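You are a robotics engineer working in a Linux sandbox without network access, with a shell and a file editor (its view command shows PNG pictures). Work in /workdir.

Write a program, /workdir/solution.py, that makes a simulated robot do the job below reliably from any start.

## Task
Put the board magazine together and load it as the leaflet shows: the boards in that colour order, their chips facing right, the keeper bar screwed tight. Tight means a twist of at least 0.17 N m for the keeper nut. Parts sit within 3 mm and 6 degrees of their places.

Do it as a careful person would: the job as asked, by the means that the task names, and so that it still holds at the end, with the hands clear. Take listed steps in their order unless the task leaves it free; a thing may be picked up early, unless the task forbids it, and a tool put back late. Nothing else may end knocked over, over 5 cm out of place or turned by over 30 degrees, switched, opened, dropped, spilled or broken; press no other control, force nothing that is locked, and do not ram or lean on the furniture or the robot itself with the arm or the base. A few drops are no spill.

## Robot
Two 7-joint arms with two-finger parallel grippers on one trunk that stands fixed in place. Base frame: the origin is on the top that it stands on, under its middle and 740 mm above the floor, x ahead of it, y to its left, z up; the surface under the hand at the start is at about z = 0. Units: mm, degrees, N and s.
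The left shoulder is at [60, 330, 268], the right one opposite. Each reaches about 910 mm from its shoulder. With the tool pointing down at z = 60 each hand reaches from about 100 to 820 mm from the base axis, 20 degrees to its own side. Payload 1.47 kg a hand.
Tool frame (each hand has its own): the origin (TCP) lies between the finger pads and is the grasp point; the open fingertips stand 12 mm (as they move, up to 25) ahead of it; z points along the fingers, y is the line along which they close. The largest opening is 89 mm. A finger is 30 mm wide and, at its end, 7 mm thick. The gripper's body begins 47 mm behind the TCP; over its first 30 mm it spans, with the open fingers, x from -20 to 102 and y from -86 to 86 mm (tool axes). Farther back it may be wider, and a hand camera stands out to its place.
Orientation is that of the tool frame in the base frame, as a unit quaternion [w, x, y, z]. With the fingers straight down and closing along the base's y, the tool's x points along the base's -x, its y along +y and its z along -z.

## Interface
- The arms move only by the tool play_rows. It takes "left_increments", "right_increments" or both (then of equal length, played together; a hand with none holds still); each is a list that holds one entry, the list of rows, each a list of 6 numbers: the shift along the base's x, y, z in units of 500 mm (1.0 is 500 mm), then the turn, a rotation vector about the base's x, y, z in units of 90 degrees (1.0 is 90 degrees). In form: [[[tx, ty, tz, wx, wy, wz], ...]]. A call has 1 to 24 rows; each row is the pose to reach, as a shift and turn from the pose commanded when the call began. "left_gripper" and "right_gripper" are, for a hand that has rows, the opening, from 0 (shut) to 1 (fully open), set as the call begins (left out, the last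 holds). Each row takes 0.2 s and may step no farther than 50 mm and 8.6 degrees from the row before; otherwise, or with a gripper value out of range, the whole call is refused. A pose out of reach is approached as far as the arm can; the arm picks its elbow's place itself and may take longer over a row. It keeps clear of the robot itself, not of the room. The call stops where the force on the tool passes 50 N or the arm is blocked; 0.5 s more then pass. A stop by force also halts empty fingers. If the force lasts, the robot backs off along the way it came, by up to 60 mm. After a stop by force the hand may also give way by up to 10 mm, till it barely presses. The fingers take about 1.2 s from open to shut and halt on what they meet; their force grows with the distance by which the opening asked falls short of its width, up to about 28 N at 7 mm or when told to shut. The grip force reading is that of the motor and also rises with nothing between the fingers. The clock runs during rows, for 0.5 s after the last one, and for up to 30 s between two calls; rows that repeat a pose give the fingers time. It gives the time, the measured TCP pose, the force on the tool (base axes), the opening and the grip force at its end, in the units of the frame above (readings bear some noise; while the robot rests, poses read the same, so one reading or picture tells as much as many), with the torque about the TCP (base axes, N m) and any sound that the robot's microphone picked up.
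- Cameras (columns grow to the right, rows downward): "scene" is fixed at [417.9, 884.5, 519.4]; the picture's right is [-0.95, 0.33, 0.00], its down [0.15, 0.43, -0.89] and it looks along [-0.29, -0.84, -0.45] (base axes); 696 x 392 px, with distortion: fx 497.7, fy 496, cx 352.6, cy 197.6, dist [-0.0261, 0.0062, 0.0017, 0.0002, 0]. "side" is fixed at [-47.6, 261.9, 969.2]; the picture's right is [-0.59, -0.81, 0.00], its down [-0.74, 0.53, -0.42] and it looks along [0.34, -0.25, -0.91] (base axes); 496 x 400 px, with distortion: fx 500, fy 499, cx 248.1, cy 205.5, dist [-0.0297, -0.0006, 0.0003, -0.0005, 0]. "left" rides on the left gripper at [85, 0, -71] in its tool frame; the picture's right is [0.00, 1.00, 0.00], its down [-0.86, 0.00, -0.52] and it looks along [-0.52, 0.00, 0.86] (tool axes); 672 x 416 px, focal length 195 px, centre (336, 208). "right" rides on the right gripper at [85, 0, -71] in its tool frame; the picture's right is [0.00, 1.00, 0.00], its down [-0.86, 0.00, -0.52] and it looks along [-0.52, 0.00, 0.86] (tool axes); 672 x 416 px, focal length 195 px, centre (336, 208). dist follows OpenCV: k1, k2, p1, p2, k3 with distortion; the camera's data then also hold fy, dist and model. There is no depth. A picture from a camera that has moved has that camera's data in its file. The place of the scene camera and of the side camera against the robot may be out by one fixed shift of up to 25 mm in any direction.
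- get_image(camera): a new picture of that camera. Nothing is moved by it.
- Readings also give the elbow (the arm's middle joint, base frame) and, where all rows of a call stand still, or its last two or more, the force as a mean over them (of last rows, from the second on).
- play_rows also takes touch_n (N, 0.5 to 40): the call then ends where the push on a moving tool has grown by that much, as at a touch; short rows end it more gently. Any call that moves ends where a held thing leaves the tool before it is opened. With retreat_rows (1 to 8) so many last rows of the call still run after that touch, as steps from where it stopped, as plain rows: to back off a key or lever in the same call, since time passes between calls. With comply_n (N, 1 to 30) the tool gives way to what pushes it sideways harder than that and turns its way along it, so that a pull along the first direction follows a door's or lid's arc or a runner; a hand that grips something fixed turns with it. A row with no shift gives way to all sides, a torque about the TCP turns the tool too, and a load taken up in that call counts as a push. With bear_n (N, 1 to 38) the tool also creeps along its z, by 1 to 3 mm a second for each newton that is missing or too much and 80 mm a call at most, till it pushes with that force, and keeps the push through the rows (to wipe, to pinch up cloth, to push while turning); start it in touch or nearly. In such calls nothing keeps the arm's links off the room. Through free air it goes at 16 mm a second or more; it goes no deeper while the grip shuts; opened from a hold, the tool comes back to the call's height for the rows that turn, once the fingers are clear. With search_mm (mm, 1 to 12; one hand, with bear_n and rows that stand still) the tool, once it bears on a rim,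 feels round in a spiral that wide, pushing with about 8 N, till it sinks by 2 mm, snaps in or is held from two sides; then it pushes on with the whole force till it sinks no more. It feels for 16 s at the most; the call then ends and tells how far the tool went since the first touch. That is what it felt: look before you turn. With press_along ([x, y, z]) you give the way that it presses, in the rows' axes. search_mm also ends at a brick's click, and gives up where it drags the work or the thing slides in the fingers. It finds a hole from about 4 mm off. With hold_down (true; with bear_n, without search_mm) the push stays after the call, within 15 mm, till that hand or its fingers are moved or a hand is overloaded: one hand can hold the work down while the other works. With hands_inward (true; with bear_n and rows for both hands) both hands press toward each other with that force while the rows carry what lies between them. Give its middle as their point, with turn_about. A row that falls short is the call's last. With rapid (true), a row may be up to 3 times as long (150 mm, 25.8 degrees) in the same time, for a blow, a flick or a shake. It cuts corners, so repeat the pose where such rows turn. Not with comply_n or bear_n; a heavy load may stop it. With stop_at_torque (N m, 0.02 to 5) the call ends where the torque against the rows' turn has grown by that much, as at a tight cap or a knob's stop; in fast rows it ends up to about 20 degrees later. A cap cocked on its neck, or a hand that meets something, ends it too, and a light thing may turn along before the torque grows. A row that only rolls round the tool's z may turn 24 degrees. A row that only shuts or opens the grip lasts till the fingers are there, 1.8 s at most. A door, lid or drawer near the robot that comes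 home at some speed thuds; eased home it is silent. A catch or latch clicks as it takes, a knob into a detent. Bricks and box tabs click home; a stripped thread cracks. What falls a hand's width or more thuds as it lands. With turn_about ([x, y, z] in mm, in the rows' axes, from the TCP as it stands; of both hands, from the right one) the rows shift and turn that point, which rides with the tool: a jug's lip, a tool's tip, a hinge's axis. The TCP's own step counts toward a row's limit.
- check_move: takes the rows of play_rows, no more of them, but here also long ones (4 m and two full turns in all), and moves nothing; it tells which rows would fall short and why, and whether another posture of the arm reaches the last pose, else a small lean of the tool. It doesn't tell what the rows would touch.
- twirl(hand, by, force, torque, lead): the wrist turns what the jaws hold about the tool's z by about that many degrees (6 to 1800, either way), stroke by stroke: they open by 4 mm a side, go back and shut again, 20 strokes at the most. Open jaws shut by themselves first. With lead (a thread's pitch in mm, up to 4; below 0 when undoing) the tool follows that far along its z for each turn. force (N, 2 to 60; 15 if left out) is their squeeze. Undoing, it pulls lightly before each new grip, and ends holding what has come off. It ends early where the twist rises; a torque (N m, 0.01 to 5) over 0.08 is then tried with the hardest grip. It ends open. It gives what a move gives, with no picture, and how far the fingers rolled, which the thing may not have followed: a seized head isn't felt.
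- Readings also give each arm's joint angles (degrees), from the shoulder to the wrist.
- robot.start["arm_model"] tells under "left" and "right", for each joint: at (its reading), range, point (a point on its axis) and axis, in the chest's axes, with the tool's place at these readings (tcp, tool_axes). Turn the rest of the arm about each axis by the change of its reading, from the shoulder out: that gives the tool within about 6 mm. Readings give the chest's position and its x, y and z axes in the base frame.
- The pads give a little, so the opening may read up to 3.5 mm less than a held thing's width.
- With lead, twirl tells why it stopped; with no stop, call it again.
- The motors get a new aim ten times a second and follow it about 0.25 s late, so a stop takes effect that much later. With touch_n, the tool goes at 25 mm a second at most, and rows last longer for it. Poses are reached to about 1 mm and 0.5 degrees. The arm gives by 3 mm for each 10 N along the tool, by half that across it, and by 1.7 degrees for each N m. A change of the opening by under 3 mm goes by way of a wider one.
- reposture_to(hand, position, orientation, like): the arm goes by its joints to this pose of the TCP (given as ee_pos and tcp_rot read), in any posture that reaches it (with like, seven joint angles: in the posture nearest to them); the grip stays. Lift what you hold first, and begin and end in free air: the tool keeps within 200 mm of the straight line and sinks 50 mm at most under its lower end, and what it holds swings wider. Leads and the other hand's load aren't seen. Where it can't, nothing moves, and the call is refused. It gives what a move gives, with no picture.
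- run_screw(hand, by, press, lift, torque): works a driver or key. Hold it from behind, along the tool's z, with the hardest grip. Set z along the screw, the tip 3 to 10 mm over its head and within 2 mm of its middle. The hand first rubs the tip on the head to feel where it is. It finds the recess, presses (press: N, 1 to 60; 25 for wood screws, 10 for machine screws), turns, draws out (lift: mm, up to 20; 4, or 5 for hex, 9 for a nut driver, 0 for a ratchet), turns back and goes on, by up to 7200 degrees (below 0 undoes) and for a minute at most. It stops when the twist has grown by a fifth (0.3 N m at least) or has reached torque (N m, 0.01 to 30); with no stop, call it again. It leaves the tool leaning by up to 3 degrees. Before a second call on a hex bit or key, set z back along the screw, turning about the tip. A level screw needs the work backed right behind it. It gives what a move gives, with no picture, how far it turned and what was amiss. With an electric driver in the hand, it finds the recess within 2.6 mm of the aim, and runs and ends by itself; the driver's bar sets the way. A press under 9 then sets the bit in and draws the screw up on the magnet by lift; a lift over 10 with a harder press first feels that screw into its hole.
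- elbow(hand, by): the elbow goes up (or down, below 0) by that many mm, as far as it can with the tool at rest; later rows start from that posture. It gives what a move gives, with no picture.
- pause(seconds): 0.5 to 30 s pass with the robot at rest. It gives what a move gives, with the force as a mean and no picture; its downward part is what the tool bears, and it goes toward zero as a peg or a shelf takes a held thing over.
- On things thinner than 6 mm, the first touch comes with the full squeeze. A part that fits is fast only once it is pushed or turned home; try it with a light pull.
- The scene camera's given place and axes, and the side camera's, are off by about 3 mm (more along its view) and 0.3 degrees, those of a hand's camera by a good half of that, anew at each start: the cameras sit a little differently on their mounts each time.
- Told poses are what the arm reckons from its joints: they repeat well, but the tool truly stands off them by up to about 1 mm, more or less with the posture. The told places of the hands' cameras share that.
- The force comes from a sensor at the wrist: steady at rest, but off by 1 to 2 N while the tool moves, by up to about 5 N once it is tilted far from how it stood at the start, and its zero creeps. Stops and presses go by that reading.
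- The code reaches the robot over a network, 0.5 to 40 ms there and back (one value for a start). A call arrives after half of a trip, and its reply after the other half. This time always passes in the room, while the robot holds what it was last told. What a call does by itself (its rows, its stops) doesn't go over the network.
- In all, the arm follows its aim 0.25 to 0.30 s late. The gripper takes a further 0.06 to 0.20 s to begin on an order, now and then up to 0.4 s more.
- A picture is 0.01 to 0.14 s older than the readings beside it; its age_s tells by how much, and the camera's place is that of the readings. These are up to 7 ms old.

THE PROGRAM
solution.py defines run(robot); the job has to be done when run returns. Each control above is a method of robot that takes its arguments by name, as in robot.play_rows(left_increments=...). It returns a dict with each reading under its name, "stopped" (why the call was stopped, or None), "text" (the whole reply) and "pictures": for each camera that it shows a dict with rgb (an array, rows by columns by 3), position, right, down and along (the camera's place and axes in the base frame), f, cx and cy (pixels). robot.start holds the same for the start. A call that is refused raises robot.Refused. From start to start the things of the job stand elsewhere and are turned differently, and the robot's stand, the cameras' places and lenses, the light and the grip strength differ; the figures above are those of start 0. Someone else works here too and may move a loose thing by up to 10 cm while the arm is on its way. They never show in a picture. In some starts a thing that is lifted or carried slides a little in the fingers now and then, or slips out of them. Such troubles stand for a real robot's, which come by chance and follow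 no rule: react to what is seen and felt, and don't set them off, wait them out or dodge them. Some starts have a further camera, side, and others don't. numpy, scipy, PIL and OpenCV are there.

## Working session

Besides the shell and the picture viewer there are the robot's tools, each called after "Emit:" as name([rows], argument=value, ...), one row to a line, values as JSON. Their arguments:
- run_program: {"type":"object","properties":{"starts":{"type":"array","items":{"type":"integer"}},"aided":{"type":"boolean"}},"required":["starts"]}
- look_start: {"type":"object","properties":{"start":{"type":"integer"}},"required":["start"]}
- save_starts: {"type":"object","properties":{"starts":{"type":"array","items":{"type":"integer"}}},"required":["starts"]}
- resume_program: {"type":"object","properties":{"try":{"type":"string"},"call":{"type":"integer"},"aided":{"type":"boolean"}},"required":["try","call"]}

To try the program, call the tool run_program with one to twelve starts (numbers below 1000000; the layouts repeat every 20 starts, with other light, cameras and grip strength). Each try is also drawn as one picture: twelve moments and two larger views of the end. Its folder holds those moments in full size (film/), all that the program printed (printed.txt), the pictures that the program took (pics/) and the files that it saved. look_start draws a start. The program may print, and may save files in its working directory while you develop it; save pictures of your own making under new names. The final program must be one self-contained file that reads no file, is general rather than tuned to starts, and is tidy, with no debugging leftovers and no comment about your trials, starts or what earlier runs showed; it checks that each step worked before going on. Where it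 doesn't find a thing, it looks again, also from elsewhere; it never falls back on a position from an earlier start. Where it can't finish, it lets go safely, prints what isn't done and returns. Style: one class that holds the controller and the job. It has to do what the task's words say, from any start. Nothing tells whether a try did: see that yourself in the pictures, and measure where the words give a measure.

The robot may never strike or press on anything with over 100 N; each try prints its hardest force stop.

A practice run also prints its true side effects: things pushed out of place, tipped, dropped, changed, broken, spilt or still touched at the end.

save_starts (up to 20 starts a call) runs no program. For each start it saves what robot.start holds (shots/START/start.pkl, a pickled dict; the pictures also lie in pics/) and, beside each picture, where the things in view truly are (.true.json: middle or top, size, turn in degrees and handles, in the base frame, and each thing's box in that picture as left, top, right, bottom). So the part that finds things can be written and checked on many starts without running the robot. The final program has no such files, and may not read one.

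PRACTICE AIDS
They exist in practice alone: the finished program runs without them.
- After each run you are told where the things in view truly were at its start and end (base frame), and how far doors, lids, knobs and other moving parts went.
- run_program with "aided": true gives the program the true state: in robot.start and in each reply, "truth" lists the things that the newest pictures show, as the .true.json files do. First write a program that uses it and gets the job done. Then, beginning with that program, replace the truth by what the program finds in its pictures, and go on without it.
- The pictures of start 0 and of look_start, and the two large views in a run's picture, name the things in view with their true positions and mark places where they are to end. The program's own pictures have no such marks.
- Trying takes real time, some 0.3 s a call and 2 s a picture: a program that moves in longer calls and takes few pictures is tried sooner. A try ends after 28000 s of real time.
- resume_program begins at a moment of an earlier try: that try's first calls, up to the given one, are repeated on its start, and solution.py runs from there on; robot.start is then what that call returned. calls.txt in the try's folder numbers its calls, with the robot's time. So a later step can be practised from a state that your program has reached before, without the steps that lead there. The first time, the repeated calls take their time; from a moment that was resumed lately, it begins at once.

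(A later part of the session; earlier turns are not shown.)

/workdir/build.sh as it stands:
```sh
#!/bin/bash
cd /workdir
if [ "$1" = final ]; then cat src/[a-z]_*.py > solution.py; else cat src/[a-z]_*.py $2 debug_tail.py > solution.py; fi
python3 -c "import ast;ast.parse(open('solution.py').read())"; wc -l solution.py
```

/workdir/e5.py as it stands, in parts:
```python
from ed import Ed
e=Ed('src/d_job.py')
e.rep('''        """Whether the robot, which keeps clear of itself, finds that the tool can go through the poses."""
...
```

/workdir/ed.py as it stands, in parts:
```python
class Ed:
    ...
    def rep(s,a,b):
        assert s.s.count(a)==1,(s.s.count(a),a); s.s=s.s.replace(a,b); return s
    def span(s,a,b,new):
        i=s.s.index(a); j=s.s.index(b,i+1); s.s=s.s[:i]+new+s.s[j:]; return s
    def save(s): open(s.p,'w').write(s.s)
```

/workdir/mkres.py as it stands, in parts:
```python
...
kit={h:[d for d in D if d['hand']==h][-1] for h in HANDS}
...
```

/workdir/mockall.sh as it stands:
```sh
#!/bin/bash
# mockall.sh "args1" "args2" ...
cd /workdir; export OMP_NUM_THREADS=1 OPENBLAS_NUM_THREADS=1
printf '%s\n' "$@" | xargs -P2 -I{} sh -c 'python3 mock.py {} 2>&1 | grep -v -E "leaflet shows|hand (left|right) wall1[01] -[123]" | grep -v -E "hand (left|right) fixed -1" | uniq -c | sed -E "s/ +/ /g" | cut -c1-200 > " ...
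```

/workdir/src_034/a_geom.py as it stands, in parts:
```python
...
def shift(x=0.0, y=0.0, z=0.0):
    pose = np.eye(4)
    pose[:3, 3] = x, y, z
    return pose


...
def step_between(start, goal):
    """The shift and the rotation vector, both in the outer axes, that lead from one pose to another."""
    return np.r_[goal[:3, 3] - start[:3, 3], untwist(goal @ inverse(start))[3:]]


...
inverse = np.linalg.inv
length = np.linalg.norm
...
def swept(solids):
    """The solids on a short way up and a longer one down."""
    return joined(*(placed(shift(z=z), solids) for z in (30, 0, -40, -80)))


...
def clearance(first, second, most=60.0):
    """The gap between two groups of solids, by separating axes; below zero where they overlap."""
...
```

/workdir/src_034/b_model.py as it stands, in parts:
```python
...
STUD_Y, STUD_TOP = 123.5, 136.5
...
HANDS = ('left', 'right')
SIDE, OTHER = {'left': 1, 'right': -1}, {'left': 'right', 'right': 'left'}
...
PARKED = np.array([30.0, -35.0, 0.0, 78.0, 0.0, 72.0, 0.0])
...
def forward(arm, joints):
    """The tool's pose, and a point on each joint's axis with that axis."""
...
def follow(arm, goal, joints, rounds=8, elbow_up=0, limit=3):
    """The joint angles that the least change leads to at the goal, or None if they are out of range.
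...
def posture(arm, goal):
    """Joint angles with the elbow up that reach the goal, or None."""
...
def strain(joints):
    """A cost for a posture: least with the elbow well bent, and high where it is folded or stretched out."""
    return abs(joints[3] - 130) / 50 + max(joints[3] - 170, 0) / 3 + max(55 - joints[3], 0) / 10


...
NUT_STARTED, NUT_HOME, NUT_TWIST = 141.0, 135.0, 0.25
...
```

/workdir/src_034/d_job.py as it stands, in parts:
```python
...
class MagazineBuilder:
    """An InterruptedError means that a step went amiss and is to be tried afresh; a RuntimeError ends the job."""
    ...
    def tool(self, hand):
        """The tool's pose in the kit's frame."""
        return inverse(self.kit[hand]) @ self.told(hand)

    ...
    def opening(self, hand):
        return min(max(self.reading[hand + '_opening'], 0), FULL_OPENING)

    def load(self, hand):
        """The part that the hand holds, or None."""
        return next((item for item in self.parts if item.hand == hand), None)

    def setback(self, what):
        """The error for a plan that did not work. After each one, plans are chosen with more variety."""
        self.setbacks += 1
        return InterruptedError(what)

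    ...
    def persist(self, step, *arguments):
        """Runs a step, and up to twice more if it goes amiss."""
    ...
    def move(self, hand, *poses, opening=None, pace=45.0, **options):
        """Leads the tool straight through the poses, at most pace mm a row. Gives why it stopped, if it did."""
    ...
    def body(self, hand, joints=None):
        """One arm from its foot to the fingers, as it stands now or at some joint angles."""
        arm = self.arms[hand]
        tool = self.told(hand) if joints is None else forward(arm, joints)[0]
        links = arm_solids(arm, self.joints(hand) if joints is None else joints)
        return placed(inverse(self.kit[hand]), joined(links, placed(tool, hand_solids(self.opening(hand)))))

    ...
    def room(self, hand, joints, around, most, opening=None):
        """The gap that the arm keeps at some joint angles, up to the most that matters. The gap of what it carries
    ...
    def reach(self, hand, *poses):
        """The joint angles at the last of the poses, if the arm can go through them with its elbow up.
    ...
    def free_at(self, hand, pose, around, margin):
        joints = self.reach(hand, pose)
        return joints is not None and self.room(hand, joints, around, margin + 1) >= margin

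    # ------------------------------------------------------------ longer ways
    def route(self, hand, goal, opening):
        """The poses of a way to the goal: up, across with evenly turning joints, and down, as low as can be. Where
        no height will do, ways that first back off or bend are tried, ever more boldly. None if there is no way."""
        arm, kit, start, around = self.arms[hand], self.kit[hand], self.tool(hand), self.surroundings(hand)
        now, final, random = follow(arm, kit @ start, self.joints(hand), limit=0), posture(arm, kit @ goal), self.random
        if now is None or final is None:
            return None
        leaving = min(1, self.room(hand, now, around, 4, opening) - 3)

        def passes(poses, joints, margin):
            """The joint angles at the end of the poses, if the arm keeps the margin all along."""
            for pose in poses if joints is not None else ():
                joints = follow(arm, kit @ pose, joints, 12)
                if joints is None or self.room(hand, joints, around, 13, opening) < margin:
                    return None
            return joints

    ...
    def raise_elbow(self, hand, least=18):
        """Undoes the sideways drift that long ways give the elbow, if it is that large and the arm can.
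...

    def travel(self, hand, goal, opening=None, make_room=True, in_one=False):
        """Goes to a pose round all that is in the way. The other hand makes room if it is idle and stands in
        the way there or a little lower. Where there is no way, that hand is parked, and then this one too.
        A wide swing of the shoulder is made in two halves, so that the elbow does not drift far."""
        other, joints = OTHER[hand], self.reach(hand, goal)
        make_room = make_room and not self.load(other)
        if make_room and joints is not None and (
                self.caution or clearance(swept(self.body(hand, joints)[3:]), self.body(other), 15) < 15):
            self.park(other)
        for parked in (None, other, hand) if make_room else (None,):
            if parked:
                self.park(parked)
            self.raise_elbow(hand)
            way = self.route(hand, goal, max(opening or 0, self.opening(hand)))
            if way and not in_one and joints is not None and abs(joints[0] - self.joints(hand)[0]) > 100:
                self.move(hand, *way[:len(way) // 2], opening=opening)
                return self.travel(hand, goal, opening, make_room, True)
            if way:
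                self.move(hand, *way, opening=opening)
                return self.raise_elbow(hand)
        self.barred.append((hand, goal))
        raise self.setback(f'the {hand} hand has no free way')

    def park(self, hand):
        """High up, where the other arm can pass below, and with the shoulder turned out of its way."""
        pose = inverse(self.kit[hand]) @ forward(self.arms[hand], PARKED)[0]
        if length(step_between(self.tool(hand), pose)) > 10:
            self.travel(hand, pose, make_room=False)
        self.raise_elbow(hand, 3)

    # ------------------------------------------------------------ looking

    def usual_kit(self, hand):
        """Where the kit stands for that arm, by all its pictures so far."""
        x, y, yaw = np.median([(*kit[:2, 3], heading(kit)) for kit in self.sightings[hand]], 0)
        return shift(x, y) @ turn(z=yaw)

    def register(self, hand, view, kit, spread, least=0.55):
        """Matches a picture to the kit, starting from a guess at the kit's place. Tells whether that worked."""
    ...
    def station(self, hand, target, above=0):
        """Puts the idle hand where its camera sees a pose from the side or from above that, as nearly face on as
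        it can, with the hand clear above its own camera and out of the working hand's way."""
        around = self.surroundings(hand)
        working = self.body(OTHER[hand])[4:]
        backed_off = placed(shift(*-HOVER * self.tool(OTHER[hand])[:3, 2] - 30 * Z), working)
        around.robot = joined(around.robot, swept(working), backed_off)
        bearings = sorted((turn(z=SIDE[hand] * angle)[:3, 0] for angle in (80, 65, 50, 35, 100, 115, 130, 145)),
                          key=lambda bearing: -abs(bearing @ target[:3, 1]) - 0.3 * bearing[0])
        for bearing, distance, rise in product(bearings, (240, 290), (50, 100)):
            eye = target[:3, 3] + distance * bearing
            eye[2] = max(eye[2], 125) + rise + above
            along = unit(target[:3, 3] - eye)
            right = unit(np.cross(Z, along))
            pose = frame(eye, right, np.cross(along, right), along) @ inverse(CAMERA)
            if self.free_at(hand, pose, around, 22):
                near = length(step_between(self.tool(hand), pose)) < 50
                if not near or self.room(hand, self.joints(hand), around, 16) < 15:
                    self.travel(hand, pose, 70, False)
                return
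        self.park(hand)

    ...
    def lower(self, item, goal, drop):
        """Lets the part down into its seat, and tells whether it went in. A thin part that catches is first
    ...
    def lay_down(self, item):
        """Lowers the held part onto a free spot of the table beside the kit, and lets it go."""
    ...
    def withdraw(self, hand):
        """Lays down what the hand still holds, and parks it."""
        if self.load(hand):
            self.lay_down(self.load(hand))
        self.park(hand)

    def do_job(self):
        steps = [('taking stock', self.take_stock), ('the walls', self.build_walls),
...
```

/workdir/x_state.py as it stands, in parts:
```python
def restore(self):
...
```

```bash
cd /workdir; cp -r src src_034b 2>/dev/null; python - <<'E'
from ed import Ed
e=Ed('src/d_job.py')
e.rep("""        return joints is not None and self.room(hand, joints, around, margin + 1) >= margin
""","""        return joints is not None and strain(joints) < 1.5 and self.room(hand, joints, around, margin + 1) >= margin
""")
e.rep("""        no height will do, ways that first back off or bend are tried, ever more boldly. None if there is no way.\"\"\"
""","""        no height will do, ways that first back off or bend are tried, ever more boldly. None if there is no way.
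        An arm that stands nearer to a thing or to a joint's limit than it should may still leave.\"\"\"
""")
e.rep("""        now, final, random = follow(arm, kit @ start, self.joints(hand), limit=0), posture(arm, kit @ goal), self.random
        if now is None or final is None:
            return None
        leaving = min(1, self.room(hand, now, around, 4, opening) - 3)
""","""        now, final = follow(arm, kit @ start, self.joints(hand), limit=-5), posture(arm, kit @ goal)
        if now is None or final is None:
            return None
        leaving, random = min(1, self.room(hand, now, around, 4, opening) - 3), self.random
        limit = min(3, np.minimum(now - arm.limits[0], arm.limits[1] - now).min() - 2)
""")
e.rep("""                joints = follow(arm, kit @ pose, joints, 12)
                if joints is None or self.room""","""                joints = follow(arm, kit @ pose, joints, 12, limit=limit)
                if joints is None or self.room""")
e.span("    def travel(self, hand, goal","    # ------------------------------------------------------------ looking",'''    def go(self, hand, goal, opening=None, in_one=False):
        """Goes to a pose round all that is in the way, and tells whether there was a way.
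        A wide swing of the shoulder is made in two halves, so that the elbow does not drift far."""
        self.raise_elbow(hand)
        way, joints = self.route(hand, goal, max(opening or 0, self.opening(hand))), self.reach(hand, goal)
        if way is None:
            return False
        if not in_one and joints is not None and abs(joints[0] - self.joints(hand)[0]) > 100:
            self.move(hand, *way[:len(way) // 2], opening=opening)
            return self.go(hand, goal, opening, True)
        self.move(hand, *way, opening=opening)
        self.raise_elbow(hand)
        return True

    def travel(self, hand, goal, opening=None):
        """Goes to a pose. The other hand makes room if it is idle and stands in the way there or a little lower.
        Where there is no way, the hands are parked in turn till there is one."""
        other, joints = OTHER[hand], self.reach(hand, goal)
        if not self.load(other) and joints is not None and (
                self.caution or clearance(swept(self.body(hand, joints)[3:]), self.body(other), 15) < 15):
            self.park(other)
        for parked in (None,) if self.load(other) else (None, other, hand, other):
            if parked:
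                self.park(parked)
            if self.go(hand, goal, opening):
                return
        self.barred.append((hand, goal))
        raise self.setback(f'the {hand} hand has no free way')

    def park(self, hand):
        """Takes the hand high up, where the other arm can pass below, and tells whether there was a way."""
        pose = inverse(self.kit[hand]) @ forward(self.arms[hand], PARKED)[0]
        there = length(step_between(self.tool(hand), pose)) <= 10 or self.go(hand, pose)
        self.raise_elbow(hand, 3)
        return there

''')
e.rep("""                if not near or self.room(hand, self.joints(hand), around, 16) < 15:
                    self.travel(hand, pose, 70, False)
                return
""","""                if near and self.room(hand, self.joints(hand), around, 16) >= 15 or self.go(hand, pose, 70):
                    return
""")
e.rep("""            self.lay_down(self.load(hand))
        self.park(hand)
""","""            self.lay_down(self.load(hand))
        if not (self.park(hand) or self.park(OTHER[hand]) and self.park(hand)):
            raise self.setback('it has no free way')
""")
e.save()
E
awk 'length>120' src/*; python mkres.py 034_start261 1094.5 13 14
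cat > x_t.py <<'E'

def _job(self):
    restore(self)
    for it in self.parts[:13]: it.goal = it.pose
    for n in self.nuts: n.goal = shift(0, np.sign(n.pose[1,3]) * STUD_Y, NUT_STARTED); n.store=None
    self.caution = 4
    self.persist(self.tighten, min(self.nuts, key=lambda n: n.pose[1,3]))
    for h in HANDS: self.persist(self.withdraw, h)
MagazineBuilder.do_job=_job
E
cat x_state.py x_t.py > x_tt.py; ./build.sh dev x_tt.py
```

```text
1094.5 [(13, [0.0, -124.0, 141.0, 0.0, 0.0, 0.0]), (14, [1.0, 124.0, 134.0, -0.0, 0.0, 0.0])]
2039 solution.py
```

Emit:
resume_program(try="034_start261", call=532)

```text
start 261: the program ran to its end; ended at 1294 s after 26 calls; force stops 0; side effects: none; picture: runs/035_start261/film.png
truly, at the start (base frame, mm): grooved wall middle [394.0, 120.0, 44.0], turned -90.0 degrees; grooved wall middle [366.0, 120.0, 44.0], turned 90.0 degrees; green finished board middle [360.0, 396.0, 52.0], turned 0.0 degrees; green finished board middle [280.0, -84.0, 52.0], turned 0.0 degrees; blue finished board middle [360.0, -164.0, 52.0], turned 0.0 degrees; red finished board middle [280.0, 316.0, 52.0], turned 0.0 degrees; green finished board middle [280.0, -164.0, 52.0], turned 0.0 degrees; blue finished board middle [280.0, 396.0, 52.0], turned 0.0 degrees; blue finished board middle [360.0, 316.0, 52.0], turned 0.0 degrees; red finished board middle [360.0, -84.0, 52.0], turned 0.0 degrees; end plate middle [198.0, 345.0, 30.0], turned -90.0 degrees; end plate middle [198.0, -105.0, 30.0], turned -90.0 degrees; keeper bar middle [322.0, 120.0, 20.0], turned -90.0 degrees; keeper nut middle [34.0, 207.0, 7.0], turned -114.0 degrees; keeper nut middle [152.0, -248.0, 7.0], turned 1.0 degrees; board magazine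 leaflet middle [539.0, 98.0, 133.0], turned -87.0 degrees
truly, at the end (base frame, mm): grooved wall middle [271.0, 120.0, 50.0], turned -90.0 degrees; grooved wall middle [197.0, 120.0, 50.0], turned 90.0 degrees; green finished board middle [234.0, 107.0, 72.0], turned 0.0 degrees; green finished board middle [234.0, 195.0, 72.0], turned 0.0 degrees; blue finished board middle [234.0, 151.0, 72.0], turned 0.0 degrees; red finished board middle [234.0, 41.0, 72.0], turned 0.0 degrees; green finished board middle [234.0, 173.0, 72.0], turned 0.0 degrees; blue finished board middle [234.0, 85.0, 72.0], turned 0.0 degrees; blue finished board middle [234.0, 63.0, 72.0], turned 0.0 degrees; red finished board middle [234.0, 129.0, 72.0], turned 0.0 degrees; end plate middle [234.0, 215.0, 64.0], turned 180.0 degrees; end plate middle [234.0, 25.0, 64.0], turned 0.0 degrees; keeper bar middle [233.0, 121.0, 121.0], turned -90.0 degrees; keeper nut middle [234.0, 244.0, 132.0], turned -159.0 degrees; keeper nut middle [234.0, -4.0, 132.0], turned -26.0 degrees
```

```bash
cd /workdir; cut -c1-220 runs/035_start261/log.txt; cat runs/035_start261/printed.txt
(./mockall.sh 1 4 5 7 > /dev/null 2>&1; tail -n 8 m/out_1.txt m/out_4.txt m/out_5.txt m/out_7.txt)
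```

```text
 1094.7     1 TIGHTEN nut13
 1094.7     1 INSTALL nut13  goal [   0.  -123.5  141.     0.     0.     0. ]
 1094.7     1 HOME nut13 [0. 0. 0.] 0.0
 1094.7     1 park right
 1104.0     1     r play_  [  92.4 -298.9  806.4] F [-1.2, -2.8, -0.2] op 70.0 [52, -36, -5, 78, -18, 74, 10]  
 1105.2     1     r repos {'optional': True} [  91.9 -298.6  807. ] F [-1.0, -2.2, 0.1] op 70.0 [29, -35, 0, 78, 1, 72, 0]  
 1108.4     1     l play_  [  -0.2 -123.6  220.8] F [0.0, -0.1, -0.3] op 38.5 [54, -17, 8, 136, 3, 62, 61]  
 1108.4     1   look 0 l True [  83.6 -123.7  289.9] kit [233.49 119.3    0.16   0.1   -0.04   0.18]
 1111.2     1     l play_ {'touch_n': 6} [   0.2 -123.6  161.1] F [-0.2, -0.2, -0.4] op 38.5 [53, -13, 9, 142, 3, 51, 61]  
 1175.9     1     l twirl {'by': 1800, 'force': 15, 'torque': 0.25, 'lead': 1} [   0.3 -122.3  157. ] F [-0.1, -0.2, -0.4] op 37.1 [57, -13, 5, 143, 2, 50, -160]  1120.0
 1237.3     1     l twirl {'by': 1800, 'force': 15, 'torque': 0.25, 'lead': 1} [   0.1 -122.1  153.9] F [0.1, -0.3, -0.4] op 36.0 [53, -12, 9, 142, 4, 50, -161]  900.0
 1263.9     1     l twirl {'by': 1800, 'force': 15, 'torque': 0.25, 'lead': 1} [  -0.2 -122.8  153.3] F [0.0, 0.0, -0.5] op 37.1 [47, -12, 15, 142, 5, 50, -111] the twist at the wrist rose to the torque asked for 148.0
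 1265.2     1     l play_  [  -0.2 -122.8  153.3] F [0.0, -0.1, -0.7] op 38.1 [47, -12, 15, 142, 5, 50, -111]  
 1271.7     2     r play_  [  98.2 -241.6  343.9] F [-0.6, -0.5, -0.1] op 70.0 [21, -42, -3, 144, 35, 67, 49]  
 1274.8     2     r play_  [  22.4 -251.9  199.5] F [-1.3, -0.7, 0.1] op 70.0 [17, -46, -5, 168, 49, 64, 68]  
 1274.8     2   look 1 l True [ -79.7 -140.5  285. ] kit [233.05 118.88  -0.44  -0.11  -0.02   0.19]
 1274.8     2   look 2 r True [  40.4 -359.3  187.9] kit [233.46 120.73   0.07   0.13  -0.03   0.01]
 1274.8     2   fit inspect 2 0.74 moved [-0.2  0.1 -0.4  0.2 -0.5  0. ] at [  -0.2 -123.4  134.6    0.2   -0.5    0. ]
 1274.8     2 tighten gave None [  -0.2 -123.4  134.6    0.2   -0.5    0. ]
 1274.8     2 park left
 1284.8     2     l play_  [ 93.6  55.4 806.7] F [-2.4, -2.6, -2.8] op 38.1 [13, -35, 4, 77, 14, 74, -8]  
 1285.9     2     l repos {'optional': True} [ 93.6  55.7 806.5] F [-2.6, -2.4, -2.9] op 38.1 [29, -35, 0, 78, 0, 72, 0]  
 1285.9     2 park right
==> m/out_1.txt <==
 1 MOCK 71 hand right wall11 -5.3 [130.7 -0.2 97.7]
 1 the magazine is built, loaded and screwed tight
 1 1 sim 1127 real 136 pictures 124

==> m/out_4.txt <==
 1 MOCK 69 hand right wall11 -4.2 [130.2 -0.7 98.5]
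 1 the keeper nut has turned in the fingers; trying again
 1 the magazine is built, loaded and screwed tight
 1 4 sim 1125 real 137 pictures 130

==> m/out_5.txt <==
 1 MOCK 71 hand right wall11 -5.1 [130.6 0. 97.7]
 1 the magazine is built, loaded and screwed tight
 1 5 sim 1063 real 149 pictures 125

==> m/out_7.txt <==
 1 MOCK 79 hand right wall11 -4.8 [129.9 -0.6 97.7]
 1 the magazine is built, loaded and screwed tight
 1 7 sim 1126 real 170 pictures 124
```

```bash
cd /workdir; cp -r src src_036; ./build.sh dev
```

```text
2016 solution.py
```

Emit:
run_program(starts=[281,284,285,287,288,289,291,293,294,296,297,298])

```text
start 281: the program ran to its end; ended at 1256 s after 606 calls; force stops 0; side effects: none; picture: runs/036_start281/film.png
truly, at the start (base frame, mm): grooved wall middle [394.0, 120.0, 44.0], turned -90.0 degrees; grooved wall middle [366.0, 120.0, 44.0], turned 90.0 degrees; green finished board middle [360.0, 396.0, 52.0], turned 0.0 degrees; green finished board middle [280.0, -84.0, 52.0], turned 0.0 degrees; blue finished board middle [360.0, -164.0, 52.0], turned 0.0 degrees; red finished board middle [280.0, 316.0, 52.0], turned 0.0 degrees; green finished board middle [280.0, -164.0, 52.0], turned 0.0 degrees; blue finished board middle [280.0, 396.0, 52.0], turned 0.0 degrees; blue finished board middle [360.0, 316.0, 52.0], turned 0.0 degrees; red finished board middle [360.0, -84.0, 52.0], turned 0.0 degrees; end plate middle [198.0, 345.0, 30.0], turned -90.0 degrees; end plate middle [198.0, -105.0, 30.0], turned -90.0 degrees; keeper bar middle [322.0, 120.0, 20.0], turned -90.0 degrees; keeper nut middle [34.0, 207.0, 7.0], turned -114.0 degrees; keeper nut middle [152.0, -248.0, 7.0], turned 1.0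 degrees; board magazine leaflet middle [539.0, 98.0, 133.0], turned -87.0 degrees
truly, at the end (base frame, mm): grooved wall middle [271.0, 120.0, 50.0], turned -90.0 degrees; grooved wall middle [197.0, 120.0, 50.0], turned 90.0 degrees; green finished board middle [234.0, 107.0, 72.0], turned 0.0 degrees; green finished board middle [234.0, 195.0, 72.0], turned 0.0 degrees; blue finished board middle [234.0, 151.0, 72.0], turned 0.0 degrees; red finished board middle [234.0, 41.0, 72.0], turned 0.0 degrees; green finished board middle [234.0, 173.0, 72.0], turned 0.0 degrees; blue finished board middle [234.0, 85.0, 72.0], turned 0.0 degrees; blue finished board middle [234.0, 63.0, 72.0], turned 0.0 degrees; red finished board middle [234.0, 129.0, 72.0], turned 0.0 degrees; end plate middle [234.0, 215.0, 64.0], turned -180.0 degrees; end plate middle [234.0, 25.0, 64.0], turned 0.0 degrees; keeper bar middle [234.0, 121.0, 121.0], turned -90.0 degrees; keeper nut middle [234.0, 244.0, 132.0], turned -138.0 degrees; keeper nut middle [234.0, -4.0, 132.0], turned -79.0 degrees
the leaflet shows green, green, blue, red, green, blue, blue, red
the left hand has no free way; trying again
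the magazine is built, loaded and screwed tight

start 284: the program ran to its end; ended at 1297 s after 611 calls; force stops 0; side effects: none; picture: runs/036_start284/film.png
truly, at the start (base frame, mm): grooved wall middle [394.0, 120.0, 44.0], turned -90.0 degrees; grooved wall middle [366.0, 120.0, 44.0], turned 90.0 degrees; green finished board middle [360.0, 396.0, 52.0], turned 0.0 degrees; green finished board middle [280.0, -84.0, 52.0], turned 0.0 degrees; blue finished board middle [360.0, -164.0, 52.0], turned 0.0 degrees; red finished board middle [280.0, 316.0, 52.0], turned 0.0 degrees; green finished board middle [280.0, -164.0, 52.0], turned 0.0 degrees; blue finished board middle [280.0, 396.0, 52.0], turned 0.0 degrees; blue finished board middle [360.0, 316.0, 52.0], turned 0.0 degrees; red finished board middle [360.0, -84.0, 52.0], turned 0.0 degrees; end plate middle [198.0, 345.0, 30.0], turned -90.0 degrees; end plate middle [198.0, -105.0, 30.0], turned -90.0 degrees; keeper bar middle [322.0, 120.0, 20.0], turned -90.0 degrees; keeper nut middle [164.0, 488.0, 10.0], turned 6.0 degrees; keeper nut middle [70.0, -218.0, 7.0], turned -98.0 degrees; board magazine leaflet middle [542.0, 133.0, 133.0], turned -94.0 degrees
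truly, at the end (base frame, mm): grooved wall middle [271.0, 120.0, 50.0], turned -90.0 degrees; grooved wall middle [197.0, 120.0, 50.0], turned 90.0 degrees; green finished board middle [234.0, 107.0, 72.0], turned 0.0 degrees; green finished board middle [234.0, 195.0, 72.0], turned 0.0 degrees; blue finished board middle [234.0, 151.0, 72.0], turned 0.0 degrees; red finished board middle [234.0, 41.0, 72.0], turned 0.0 degrees; green finished board middle [234.0, 173.0, 72.0], turned 0.0 degrees; blue finished board middle [234.0, 85.0, 72.0], turned 0.0 degrees; blue finished board middle [234.0, 63.0, 72.0], turned 0.0 degrees; red finished board middle [234.0, 129.0, 72.0], turned 0.0 degrees; end plate middle [234.0, 215.0, 64.0], turned -180.0 degrees; end plate middle [234.0, 25.0, 64.0], turned 0.0 degrees; keeper bar middle [233.0, 121.0, 121.0], turned -90.0 degrees; keeper nut middle [234.0, 244.0, 132.0], turned -28.0 degrees; keeper nut middle [234.0, -4.0, 132.0], turned -175.0 degrees
the leaflet shows green, green, blue, red, green, blue, blue, red
the left hand has no free way; trying again
the magazine is built, loaded and screwed tight

start 285: the program ran to its end; ended at 1330 s after 602 calls; force stops 0; side effects: none; picture: runs/036_start285/film.png
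truly, at the start (base frame, mm): grooved wall middle [444.0, 70.0, 44.0], turned -90.0 degrees; grooved wall middle [416.0, 70.0, 44.0], turned 90.0 degrees; green finished board middle [410.0, 346.0, 52.0], turned 0.0 degrees; green finished board middle [330.0, -134.0, 52.0], turned 0.0 degrees; blue finished board middle [410.0, -214.0, 52.0], turned 0.0 degrees; red finished board middle [330.0, 266.0, 52.0], turned 0.0 degrees; green finished board middle [330.0, -214.0, 52.0], turned 0.0 degrees; blue finished board middle [330.0, 346.0, 52.0], turned 0.0 degrees; blue finished board middle [410.0, 266.0, 52.0], turned 0.0 degrees; red finished board middle [410.0, -134.0, 52.0], turned 0.0 degrees; end plate middle [248.0, 295.0, 30.0], turned -90.0 degrees; end plate middle [248.0, -155.0, 30.0], turned -90.0 degrees; keeper bar middle [372.0, 70.0, 20.0], turned -90.0 degrees; keeper nut middle [135.0, 59.0, 7.0], turned -1.0 degrees; keeper nut middle [38.0, -127.0, 7.0], turned -157.0 degrees; board magazine leaflet middle [596.0, 99.0, 133.0], turned -87.0 degrees
truly, at the end (base frame, mm): grooved wall middle [321.0, 70.0, 50.0], turned -90.0 degrees; grooved wall middle [247.0, 70.0, 50.0], turned 90.0 degrees; green finished board middle [284.0, 57.0, 72.0], turned 0.0 degrees; green finished board middle [284.0, 145.0, 72.0], turned 0.0 degrees; blue finished board middle [284.0, 101.0, 72.0], turned 0.0 degrees; red finished board middle [284.0, -9.0, 72.0], turned 0.0 degrees; green finished board middle [284.0, 123.0, 72.0], turned 0.0 degrees; blue finished board middle [284.0, 35.0, 72.0], turned 0.0 degrees; blue finished board middle [284.0, 13.0, 72.0], turned 0.0 degrees; red finished board middle [284.0, 79.0, 72.0], turned 0.0 degrees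; end plate middle [284.0, 165.0, 64.0], turned -180.0 degrees; end plate middle [284.0, -25.0, 64.0], turned 0.0 degrees; keeper bar middle [284.0, 70.0, 121.0], turned -90.0 degrees; keeper nut middle [284.0, 194.0, 132.0], turned -57.0 degrees; keeper nut middle [284.0, -54.0, 132.0], turned -147.0 degrees
the leaflet shows green, green, blue, red, green, blue, blue, red
the magazine is built, loaded and screwed tight

start 287: the program ran to its end; ended at 1426 s after 661 calls; force stops 0; side effects: none; picture: runs/036_start287/film.png
truly, at the start (base frame, mm): grooved wall middle [394.0, 170.0, 44.0], turned -90.0 degrees; grooved wall middle [366.0, 170.0, 44.0], turned 90.0 degrees; green finished board middle [360.0, 446.0, 52.0], turned 0.0 degrees; green finished board middle [280.0, -34.0, 52.0], turned 0.0 degrees; blue finished board middle [360.0, -114.0, 52.0], turned 0.0 degrees; red finished board middle [280.0, 366.0, 52.0], turned 0.0 degrees; green finished board middle [280.0, -114.0, 52.0], turned 0.0 degrees; blue finished board middle [280.0, 446.0, 52.0], turned 0.0 degrees; blue finished board middle [360.0, 366.0, 52.0], turned 0.0 degrees; red finished board middle [360.0, -34.0, 52.0], turned 0.0 degrees; end plate middle [198.0, 395.0, 30.0], turned -90.0 degrees; end plate middle [198.0, -55.0, 30.0], turned -90.0 degrees; keeper bar middle [322.0, 170.0, 20.0], turned -90.0 degrees; keeper nut middle [235.0, 512.0, 15.0], turned -152.0 degrees; keeper nut middle [79.0, -234.0, 7.0], turned -135.0 degrees; board magazine leaflet middle [551.0, 133.0, 133.0], turned -93.0 degrees
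truly, at the end (base frame, mm): grooved wall middle [271.0, 170.0, 50.0], turned -90.0 degrees; grooved wall middle [197.0, 170.0, 50.0], turned 90.0 degrees; green finished board middle [234.0, 157.0, 72.0], turned 0.0 degrees; green finished board middle [234.0, 245.0, 72.0], turned 0.0 degrees; blue finished board middle [234.0, 201.0, 72.0], turned 0.0 degrees; red finished board middle [234.0, 91.0, 72.0], turned 0.0 degrees; green finished board middle [234.0, 223.0, 72.0], turned 0.0 degrees; blue finished board middle [234.0, 135.0, 72.0], turned 0.0 degrees; blue finished board middle [234.0, 113.0, 72.0], turned 0.0 degrees; red finished board middle [234.0, 179.0, 72.0], turned 0.0 degrees; end plate middle [234.0, 265.0, 64.0], turned 180.0 degrees; end plate middle [234.0, 75.0, 64.0], turned 0.0 degrees; keeper bar middle [234.0, 170.0, 121.0], turned -90.0 degrees; keeper nut middle [234.0, 294.0, 132.0], turned 119.0 degrees; keeper nut middle [234.0, 46.0, 132.0], turned 13.0 degrees
the leaflet shows green, green, blue, red, green, blue, blue, red
the left hand has no free way; trying again
the keeper nut is not where it was; trying again
the magazine is built, loaded and screwed tight

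start 288: the program ran to its end; ended at 1245 s after 564 calls; force stops 0; side effects: none; picture: runs/036_start288/film.png
truly, at the start (base frame, mm): grooved wall middle [394.0, 120.0, 44.0], turned -90.0 degrees; grooved wall middle [366.0, 120.0, 44.0], turned 90.0 degrees; green finished board middle [360.0, 396.0, 52.0], turned 0.0 degrees; green finished board middle [280.0, -84.0, 52.0], turned 0.0 degrees; blue finished board middle [360.0, -164.0, 52.0], turned 0.0 degrees; red finished board middle [280.0, 316.0, 52.0], turned 0.0 degrees; green finished board middle [280.0, -164.0, 52.0], turned 0.0 degrees; blue finished board middle [280.0, 396.0, 52.0], turned 0.0 degrees; blue finished board middle [360.0, 316.0, 52.0], turned 0.0 degrees; red finished board middle [360.0, -84.0, 52.0], turned 0.0 degrees; end plate middle [198.0, 345.0, 30.0], turned -90.0 degrees; end plate middle [198.0, -105.0, 30.0], turned -90.0 degrees; keeper bar middle [322.0, 120.0, 20.0], turned -90.0 degrees; keeper nut middle [282.0, 524.0, 7.0], turned 108.0 degrees; keeper nut middle [151.0, -66.0, 7.0], turned -158.0 degrees; board magazine leaflet middle [552.0, 83.0, 133.0], turned -88.0 degrees
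truly, at the end (base frame, mm): grooved wall middle [271.0, 120.0, 50.0], turned -90.0 degrees; grooved wall middle [197.0, 120.0, 50.0], turned 90.0 degrees; green finished board middle [234.0, 107.0, 72.0], turned 0.0 degrees; green finished board middle [234.0, 195.0, 72.0], turned 0.0 degrees; blue finished board middle [234.0, 151.0, 72.0], turned 0.0 degrees; red finished board middle [233.0, 41.0, 72.0], turned 0.0 degrees; green finished board middle [234.0, 173.0, 72.0], turned 0.0 degrees; blue finished board middle [234.0, 85.0, 72.0], turned 0.0 degrees; blue finished board middle [234.0, 63.0, 72.0], turned 0.0 degrees; red finished board middle [234.0, 129.0, 72.0], turned 0.0 degrees; end plate middle [234.0, 215.0, 64.0], turned -180.0 degrees; end plate middle [234.0, 26.0, 64.0], turned 0.0 degrees; keeper bar middle [234.0, 120.0, 121.0], turned -90.0 degrees; keeper nut middle [234.0, 244.0, 132.0], turned 21.0 degrees; keeper nut middle [234.0, -4.0, 132.0], turned 178.0 degrees
the leaflet shows green, green, blue, red, green, blue, blue, red
the magazine is built, loaded and screwed tight

start 289: the program ran to its end; ended at 1275 s after 590 calls; force stops 0; side effects: none; picture: runs/036_start289/film.png
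truly, at the start (base frame, mm): grooved wall middle [394.0, 120.0, 44.0], turned -90.0 degrees; grooved wall middle [366.0, 120.0, 44.0], turned 90.0 degrees; green finished board middle [360.0, 396.0, 52.0], turned 0.0 degrees; green finished board middle [280.0, -84.0, 52.0], turned 0.0 degrees; blue finished board middle [360.0, -164.0, 52.0], turned 0.0 degrees; red finished board middle [280.0, 316.0, 52.0], turned 0.0 degrees; green finished board middle [280.0, -164.0, 52.0], turned 0.0 degrees; blue finished board middle [280.0, 396.0, 52.0], turned 0.0 degrees; blue finished board middle [360.0, 316.0, 52.0], turned 0.0 degrees; red finished board middle [360.0, -84.0, 52.0], turned 0.0 degrees; end plate middle [198.0, 345.0, 30.0], turned -90.0 degrees; end plate middle [198.0, -105.0, 30.0], turned -90.0 degrees; keeper bar middle [322.0, 120.0, 20.0], turned -90.0 degrees; keeper nut middle [121.0, 199.0, 7.0], turned -35.0 degrees; keeper nut middle [176.0, -234.0, 15.0], turned -153.0 degrees; board magazine leaflet middle [543.0, 64.0, 133.0], turned -94.0 degrees
truly, at the end (base frame, mm): grooved wall middle [271.0, 120.0, 50.0], turned -90.0 degrees; grooved wall middle [197.0, 120.0, 50.0], turned 90.0 degrees; green finished board middle [234.0, 107.0, 72.0], turned 0.0 degrees; green finished board middle [234.0, 195.0, 72.0], turned 0.0 degrees; blue finished board middle [234.0, 151.0, 72.0], turned 0.0 degrees; red finished board middle [233.0, 41.0, 72.0], turned 0.0 degrees; green finished board middle [234.0, 173.0, 72.0], turned 0.0 degrees; blue finished board middle [234.0, 85.0, 72.0], turned 0.0 degrees; blue finished board middle [234.0, 63.0, 72.0], turned 0.0 degrees; red finished board middle [234.0, 129.0, 72.0], turned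 0.0 degrees; end plate middle [234.0, 215.0, 64.0], turned 180.0 degrees; end plate middle [234.0, 25.0, 64.0], turned 0.0 degrees; keeper bar middle [234.0, 120.0, 121.0], turned -90.0 degrees; keeper nut middle [234.0, 244.0, 132.0], turned -91.0 degrees; keeper nut middle [234.0, -4.0, 132.0], turned -124.0 degrees
the leaflet shows green, green, blue, red, green, blue, blue, red
the left arm did not get there: it fell short; trying again
the magazine is built, loaded and screwed tight

start 291: the program ran to its end; ended at 1226 s after 551 calls; force stops 0; side effects: none; picture: runs/036_start291/film.png
truly, at the start (base frame, mm): grooved wall middle [444.0, 120.0, 44.0], turned -90.0 degrees; grooved wall middle [416.0, 120.0, 44.0], turned 90.0 degrees; green finished board middle [410.0, 396.0, 52.0], turned 0.0 degrees; green finished board middle [330.0, -84.0, 52.0], turned 0.0 degrees; blue finished board middle [410.0, -164.0, 52.0], turned 0.0 degrees; red finished board middle [330.0, 316.0, 52.0], turned 0.0 degrees; green finished board middle [330.0, -164.0, 52.0], turned 0.0 degrees; blue finished board middle [330.0, 396.0, 52.0], turned 0.0 degrees; blue finished board middle [410.0, 316.0, 52.0], turned 0.0 degrees; red finished board middle [410.0, -84.0, 52.0], turned 0.0 degrees; end plate middle [248.0, 345.0, 30.0], turned -90.0 degrees; end plate middle [248.0, -105.0, 30.0], turned -90.0 degrees; keeper bar middle [372.0, 120.0, 20.0], turned -90.0 degrees; keeper nut middle [554.0, 373.0, 7.0], turned 87.0 degrees; keeper nut middle [176.0, -14.0, 7.0], turned -128.0 degrees; magazine base middle [284.0, 120.0, 72.0], turned -90.0 degrees
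truly, at the end (base frame, mm): grooved wall middle [321.0, 120.0, 50.0], turned -90.0 degrees; grooved wall middle [247.0, 120.0, 50.0], turned 90.0 degrees; green finished board middle [284.0, 107.0, 72.0], turned 0.0 degrees; green finished board middle [284.0, 195.0, 72.0], turned 0.0 degrees; blue finished board middle [284.0, 151.0, 72.0], turned 0.0 degrees; red finished board middle [284.0, 41.0, 72.0], turned 0.0 degrees; green finished board middle [284.0, 173.0, 72.0], turned 0.0 degrees; blue finished board middle [284.0, 85.0, 72.0], turned 0.0 degrees; blue finished board middle [284.0, 63.0, 72.0], turned 0.0 degrees; red finished board middle [284.0, 129.0, 72.0], turned 0.0 degrees; end plate middle [284.0, 215.0, 64.0], turned -180.0 degrees; end plate middle [284.0, 25.0, 64.0], turned 0.0 degrees; keeper bar middle [284.0, 119.0, 121.0], turned -90.0 degrees; keeper nut middle [284.0, 244.0, 132.0], turned 25.0 degrees; keeper nut middle [284.0, -4.0, 132.0], turned -168.0 degrees
the leaflet shows green, green, blue, red, green, blue, blue, red
the magazine is built, loaded and screwed tight

start 293: the program ran to its end; ended at 1206 s after 544 calls; force stops 0; side effects: none; picture: runs/036_start293/film.png
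truly, at the start (base frame, mm): grooved wall middle [394.0, 120.0, 44.0], turned -90.0 degrees; grooved wall middle [366.0, 120.0, 44.0], turned 90.0 degrees; green finished board middle [360.0, 396.0, 52.0], turned 0.0 degrees; green finished board middle [280.0, -84.0, 52.0], turned 0.0 degrees; blue finished board middle [360.0, -164.0, 52.0], turned 0.0 degrees; red finished board middle [280.0, 316.0, 52.0], turned 0.0 degrees; green finished board middle [280.0, -164.0, 52.0], turned 0.0 degrees; blue finished board middle [280.0, 396.0, 52.0], turned 0.0 degrees; blue finished board middle [360.0, 316.0, 52.0], turned 0.0 degrees; red finished board middle [360.0, -84.0, 52.0], turned 0.0 degrees; end plate middle [198.0, 345.0, 30.0], turned -90.0 degrees; end plate middle [198.0, -105.0, 30.0], turned -90.0 degrees; keeper bar middle [322.0, 120.0, 20.0], turned -90.0 degrees; keeper nut middle [150.0, 461.0, 7.0], turned 84.0 degrees; keeper nut middle [214.0, -296.0, 7.0], turned -152.0 degrees; board magazine leaflet middle [555.0, 61.0, 133.0], turned -87.0 degrees
truly, at the end (base frame, mm): grooved wall middle [271.0, 120.0, 50.0], turned -90.0 degrees; grooved wall middle [197.0, 120.0, 50.0], turned 90.0 degrees; green finished board middle [234.0, 107.0, 72.0], turned 0.0 degrees; green finished board middle [234.0, 195.0, 72.0], turned 0.0 degrees; blue finished board middle [234.0, 151.0, 72.0], turned 0.0 degrees; red finished board middle [234.0, 41.0, 72.0], turned 0.0 degrees; green finished board middle [234.0, 173.0, 72.0], turned 0.0 degrees; blue finished board middle [234.0, 85.0, 72.0], turned 0.0 degrees; blue finished board middle [234.0, 63.0, 72.0], turned 0.0 degrees; red finished board middle [234.0, 129.0, 72.0], turned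 0.0 degrees; end plate middle [234.0, 215.0, 64.0], turned -180.0 degrees; end plate middle [234.0, 25.0, 64.0], turned 0.0 degrees; keeper bar middle [234.0, 121.0, 121.0], turned -90.0 degrees; keeper nut middle [234.0, 244.0, 132.0], turned 2.0 degrees; keeper nut middle [234.0, -4.0, 132.0], turned -161.0 degrees
the leaflet shows green, green, blue, red, green, blue, blue, red
the magazine is built, loaded and screwed tight

start 294: the program ran to its end; ended at 1300 s after 582 calls; force stops 0; side effects: none; picture: runs/036_start294/film.png
truly, at the start (base frame, mm): grooved wall middle [394.0, 120.0, 44.0], turned -90.0 degrees; grooved wall middle [366.0, 120.0, 44.0], turned 90.0 degrees; green finished board middle [360.0, 396.0, 52.0], turned 0.0 degrees; green finished board middle [280.0, -84.0, 52.0], turned 0.0 degrees; blue finished board middle [360.0, -164.0, 52.0], turned 0.0 degrees; red finished board middle [280.0, 316.0, 52.0], turned 0.0 degrees; green finished board middle [280.0, -164.0, 52.0], turned 0.0 degrees; blue finished board middle [280.0, 396.0, 52.0], turned 0.0 degrees; blue finished board middle [360.0, 316.0, 52.0], turned 0.0 degrees; red finished board middle [360.0, -84.0, 52.0], turned 0.0 degrees; end plate middle [198.0, 345.0, 30.0], turned -90.0 degrees; end plate middle [198.0, -105.0, 30.0], turned -90.0 degrees; keeper bar middle [322.0, 120.0, 20.0], turned -90.0 degrees; keeper nut middle [243.0, 463.0, 15.0], turned 36.0 degrees; keeper nut middle [155.0, -243.0, 8.0], turned 120.0 degrees; board magazine leaflet middle [540.0, 69.0, 133.0], turned -89.0 degrees
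truly, at the end (base frame, mm): grooved wall middle [271.0, 120.0, 50.0], turned -90.0 degrees; grooved wall middle [197.0, 120.0, 50.0], turned 90.0 degrees; green finished board middle [234.0, 107.0, 72.0], turned 0.0 degrees; green finished board middle [235.0, 195.0, 72.0], turned 0.0 degrees; blue finished board middle [235.0, 151.0, 72.0], turned 0.0 degrees; red finished board middle [234.0, 41.0, 72.0], turned 0.0 degrees; green finished board middle [235.0, 173.0, 72.0], turned 0.0 degrees; blue finished board middle [234.0, 85.0, 72.0], turned 0.0 degrees; blue finished board middle [235.0, 63.0, 72.0], turned 0.0 degrees; red finished board middle [234.0, 129.0, 72.0], turned 0.0 degrees; end plate middle [234.0, 215.0, 64.0], turned 180.0 degrees; end plate middle [234.0, 25.0, 64.0], turned 0.0 degrees; keeper bar middle [234.0, 120.0, 121.0], turned -90.0 degrees; keeper nut middle [234.0, 244.0, 132.0], turned -54.0 degrees; keeper nut middle [234.0, -4.0, 132.0], turned 118.0 degrees
the leaflet shows green, green, blue, red, green, blue, blue, red
the magazine is built, loaded and screwed tight

start 296: the program ran to its end; ended at 1339 s after 606 calls; force stops 0; side effects: none; picture: runs/036_start296/film.png
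truly, at the start (base frame, mm): grooved wall middle [444.0, 170.0, 44.0], turned -90.0 degrees; grooved wall middle [416.0, 170.0, 44.0], turned 90.0 degrees; green finished board middle [410.0, 446.0, 52.0], turned 0.0 degrees; green finished board middle [330.0, -34.0, 52.0], turned 0.0 degrees; blue finished board middle [410.0, -114.0, 52.0], turned 0.0 degrees; red finished board middle [330.0, 366.0, 52.0], turned 0.0 degrees; green finished board middle [330.0, -114.0, 52.0], turned 0.0 degrees; blue finished board middle [330.0, 446.0, 52.0], turned 0.0 degrees; blue finished board middle [410.0, 366.0, 52.0], turned 0.0 degrees; red finished board middle [410.0, -34.0, 52.0], turned 0.0 degrees; end plate middle [248.0, 395.0, 30.0], turned -90.0 degrees; end plate middle [248.0, -55.0, 30.0], turned -90.0 degrees; keeper bar middle [372.0, 170.0, 20.0], turned -90.0 degrees; keeper nut middle [218.0, 442.0, 15.0], turned 86.0 degrees; keeper nut middle [93.0, 87.0, 7.0], turned 150.0 degrees; board magazine leaflet middle [595.0, 135.0, 133.0], turned -87.0 degrees
truly, at the end (base frame, mm): grooved wall middle [321.0, 170.0, 50.0], turned -90.0 degrees; grooved wall middle [247.0, 170.0, 50.0], turned 90.0 degrees; green finished board middle [284.0, 157.0, 72.0], turned 0.0 degrees; green finished board middle [284.0, 245.0, 72.0], turned 0.0 degrees; blue finished board middle [284.0, 201.0, 72.0], turned 0.0 degrees; red finished board middle [283.0, 91.0, 72.0], turned 0.0 degrees; green finished board middle [283.0, 223.0, 72.0], turned 0.0 degrees; blue finished board middle [283.0, 135.0, 72.0], turned 0.0 degrees; blue finished board middle [284.0, 113.0, 72.0], turned 0.0 degrees; red finished board middle [284.0, 179.0, 72.0], turned 0.0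 degrees; end plate middle [284.0, 265.0, 64.0], turned 0.0 degrees; end plate middle [284.0, 75.0, 64.0], turned 0.0 degrees; keeper bar middle [284.0, 170.0, 121.0], turned -90.0 degrees; keeper nut middle [284.0, 294.0, 132.0], turned 29.0 degrees; keeper nut middle [284.0, 46.0, 132.0], turned 88.0 degrees
the leaflet shows green, green, blue, red, green, blue, blue, red
the magazine is built, loaded and screwed tight

start 297: the program ran to its end; ended at 1230 s after 534 calls; force stops 0; side effects: none; picture: runs/036_start297/film.png
truly, at the start (base frame, mm): grooved wall middle [444.0, 170.0, 44.0], turned -90.0 degrees; grooved wall middle [416.0, 170.0, 44.0], turned 90.0 degrees; green finished board middle [410.0, 446.0, 52.0], turned 0.0 degrees; green finished board middle [330.0, -34.0, 52.0], turned 0.0 degrees; blue finished board middle [410.0, -114.0, 52.0], turned 0.0 degrees; red finished board middle [330.0, 366.0, 52.0], turned 0.0 degrees; green finished board middle [330.0, -114.0, 52.0], turned 0.0 degrees; blue finished board middle [330.0, 446.0, 52.0], turned 0.0 degrees; blue finished board middle [410.0, 366.0, 52.0], turned 0.0 degrees; red finished board middle [410.0, -34.0, 52.0], turned 0.0 degrees; end plate middle [248.0, 395.0, 30.0], turned -90.0 degrees; end plate middle [248.0, -55.0, 30.0], turned -90.0 degrees; keeper bar middle [372.0, 170.0, 20.0], turned -90.0 degrees; keeper nut middle [147.0, 451.0, 7.0], turned 105.0 degrees; keeper nut middle [106.0, 83.0, 7.0], turned -20.0 degrees; board magazine leaflet middle [595.0, 149.0, 133.0], turned -85.0 degrees
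truly, at the end (base frame, mm): grooved wall middle [321.0, 170.0, 50.0], turned -90.0 degrees; grooved wall middle [247.0, 170.0, 50.0], turned 90.0 degrees; green finished board middle [284.0, 157.0, 72.0], turned 0.0 degrees; green finished board middle [284.0, 245.0, 72.0], turned 0.0 degrees; blue finished board middle [284.0, 201.0, 72.0], turned 0.0 degrees; red finished board middle [284.0, 91.0, 72.0], turned 0.0 degrees; green finished board middle [284.0, 223.0, 72.0], turned 0.0 degrees; blue finished board middle [284.0, 135.0, 72.0], turned 0.0 degrees; blue finished board middle [284.0, 113.0, 72.0], turned 0.0 degrees; red finished board middle [284.0, 179.0, 72.0], turned 0.0 degrees; end plate middle [284.0, 265.0, 64.0], turned -180.0 degrees; end plate middle [284.0, 75.0, 64.0], turned 0.0 degrees; keeper bar middle [284.0, 170.0, 121.0], turned -90.0 degrees; keeper nut middle [284.0, 294.0, 132.0], turned 14.0 degrees; keeper nut middle [284.0, 46.0, 132.0], turned -70.0 degrees
the leaflet shows green, green, blue, red, green, blue, blue, red
the magazine is built, loaded and screwed tight

start 298: the program ran to its end; ended at 1207 s after 543 calls; force stops 0; side effects: none; picture: runs/036_start298/film.png
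truly, at the start (base frame, mm): grooved wall middle [394.0, 120.0, 44.0], turned -90.0 degrees; grooved wall middle [366.0, 120.0, 44.0], turned 90.0 degrees; green finished board middle [360.0, 396.0, 52.0], turned 0.0 degrees; green finished board middle [280.0, -84.0, 52.0], turned 0.0 degrees; blue finished board middle [360.0, -164.0, 52.0], turned 0.0 degrees; red finished board middle [280.0, 316.0, 52.0], turned 0.0 degrees; green finished board middle [280.0, -164.0, 52.0], turned 0.0 degrees; blue finished board middle [280.0, 396.0, 52.0], turned 0.0 degrees; blue finished board middle [360.0, 316.0, 52.0], turned 0.0 degrees; red finished board middle [360.0, -84.0, 52.0], turned 0.0 degrees; end plate middle [198.0, 345.0, 30.0], turned -90.0 degrees; end plate middle [198.0, -105.0, 30.0], turned -90.0 degrees; keeper bar middle [322.0, 120.0, 20.0], turned -90.0 degrees; keeper nut middle [97.0, 195.0, 7.0], turned -152.0 degrees; keeper nut middle [265.0, -207.0, 15.0], turned 37.0 degrees; board magazine leaflet middle [556.0, 155.0, 133.0], turned -87.0 degrees
truly, at the end (base frame, mm): grooved wall middle [271.0, 120.0, 50.0], turned -90.0 degrees; grooved wall middle [197.0, 120.0, 50.0], turned 90.0 degrees; green finished board middle [234.0, 107.0, 72.0], turned 0.0 degrees; green finished board middle [234.0, 195.0, 72.0], turned 0.0 degrees; blue finished board middle [234.0, 151.0, 72.0], turned 0.0 degrees; red finished board middle [234.0, 41.0, 72.0], turned 0.0 degrees; green finished board middle [234.0, 173.0, 72.0], turned 0.0 degrees; blue finished board middle [234.0, 85.0, 72.0], turned 0.0 degrees; blue finished board middle [234.0, 63.0, 72.0], turned 0.0 degrees; red finished board middle [234.0, 129.0, 72.0], turned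 0.0 degrees; end plate middle [234.0, 215.0, 64.0], turned -180.0 degrees; end plate middle [234.0, 25.0, 64.0], turned 0.0 degrees; keeper bar middle [234.0, 121.0, 121.0], turned -90.0 degrees; keeper nut middle [234.0, 244.0, 132.0], turned 173.0 degrees; keeper nut middle [234.0, -4.0, 132.0], turned 37.0 degrees
the leaflet shows green, green, blue, red, green, blue, blue, red
the magazine is built, loaded and screwed tight
```

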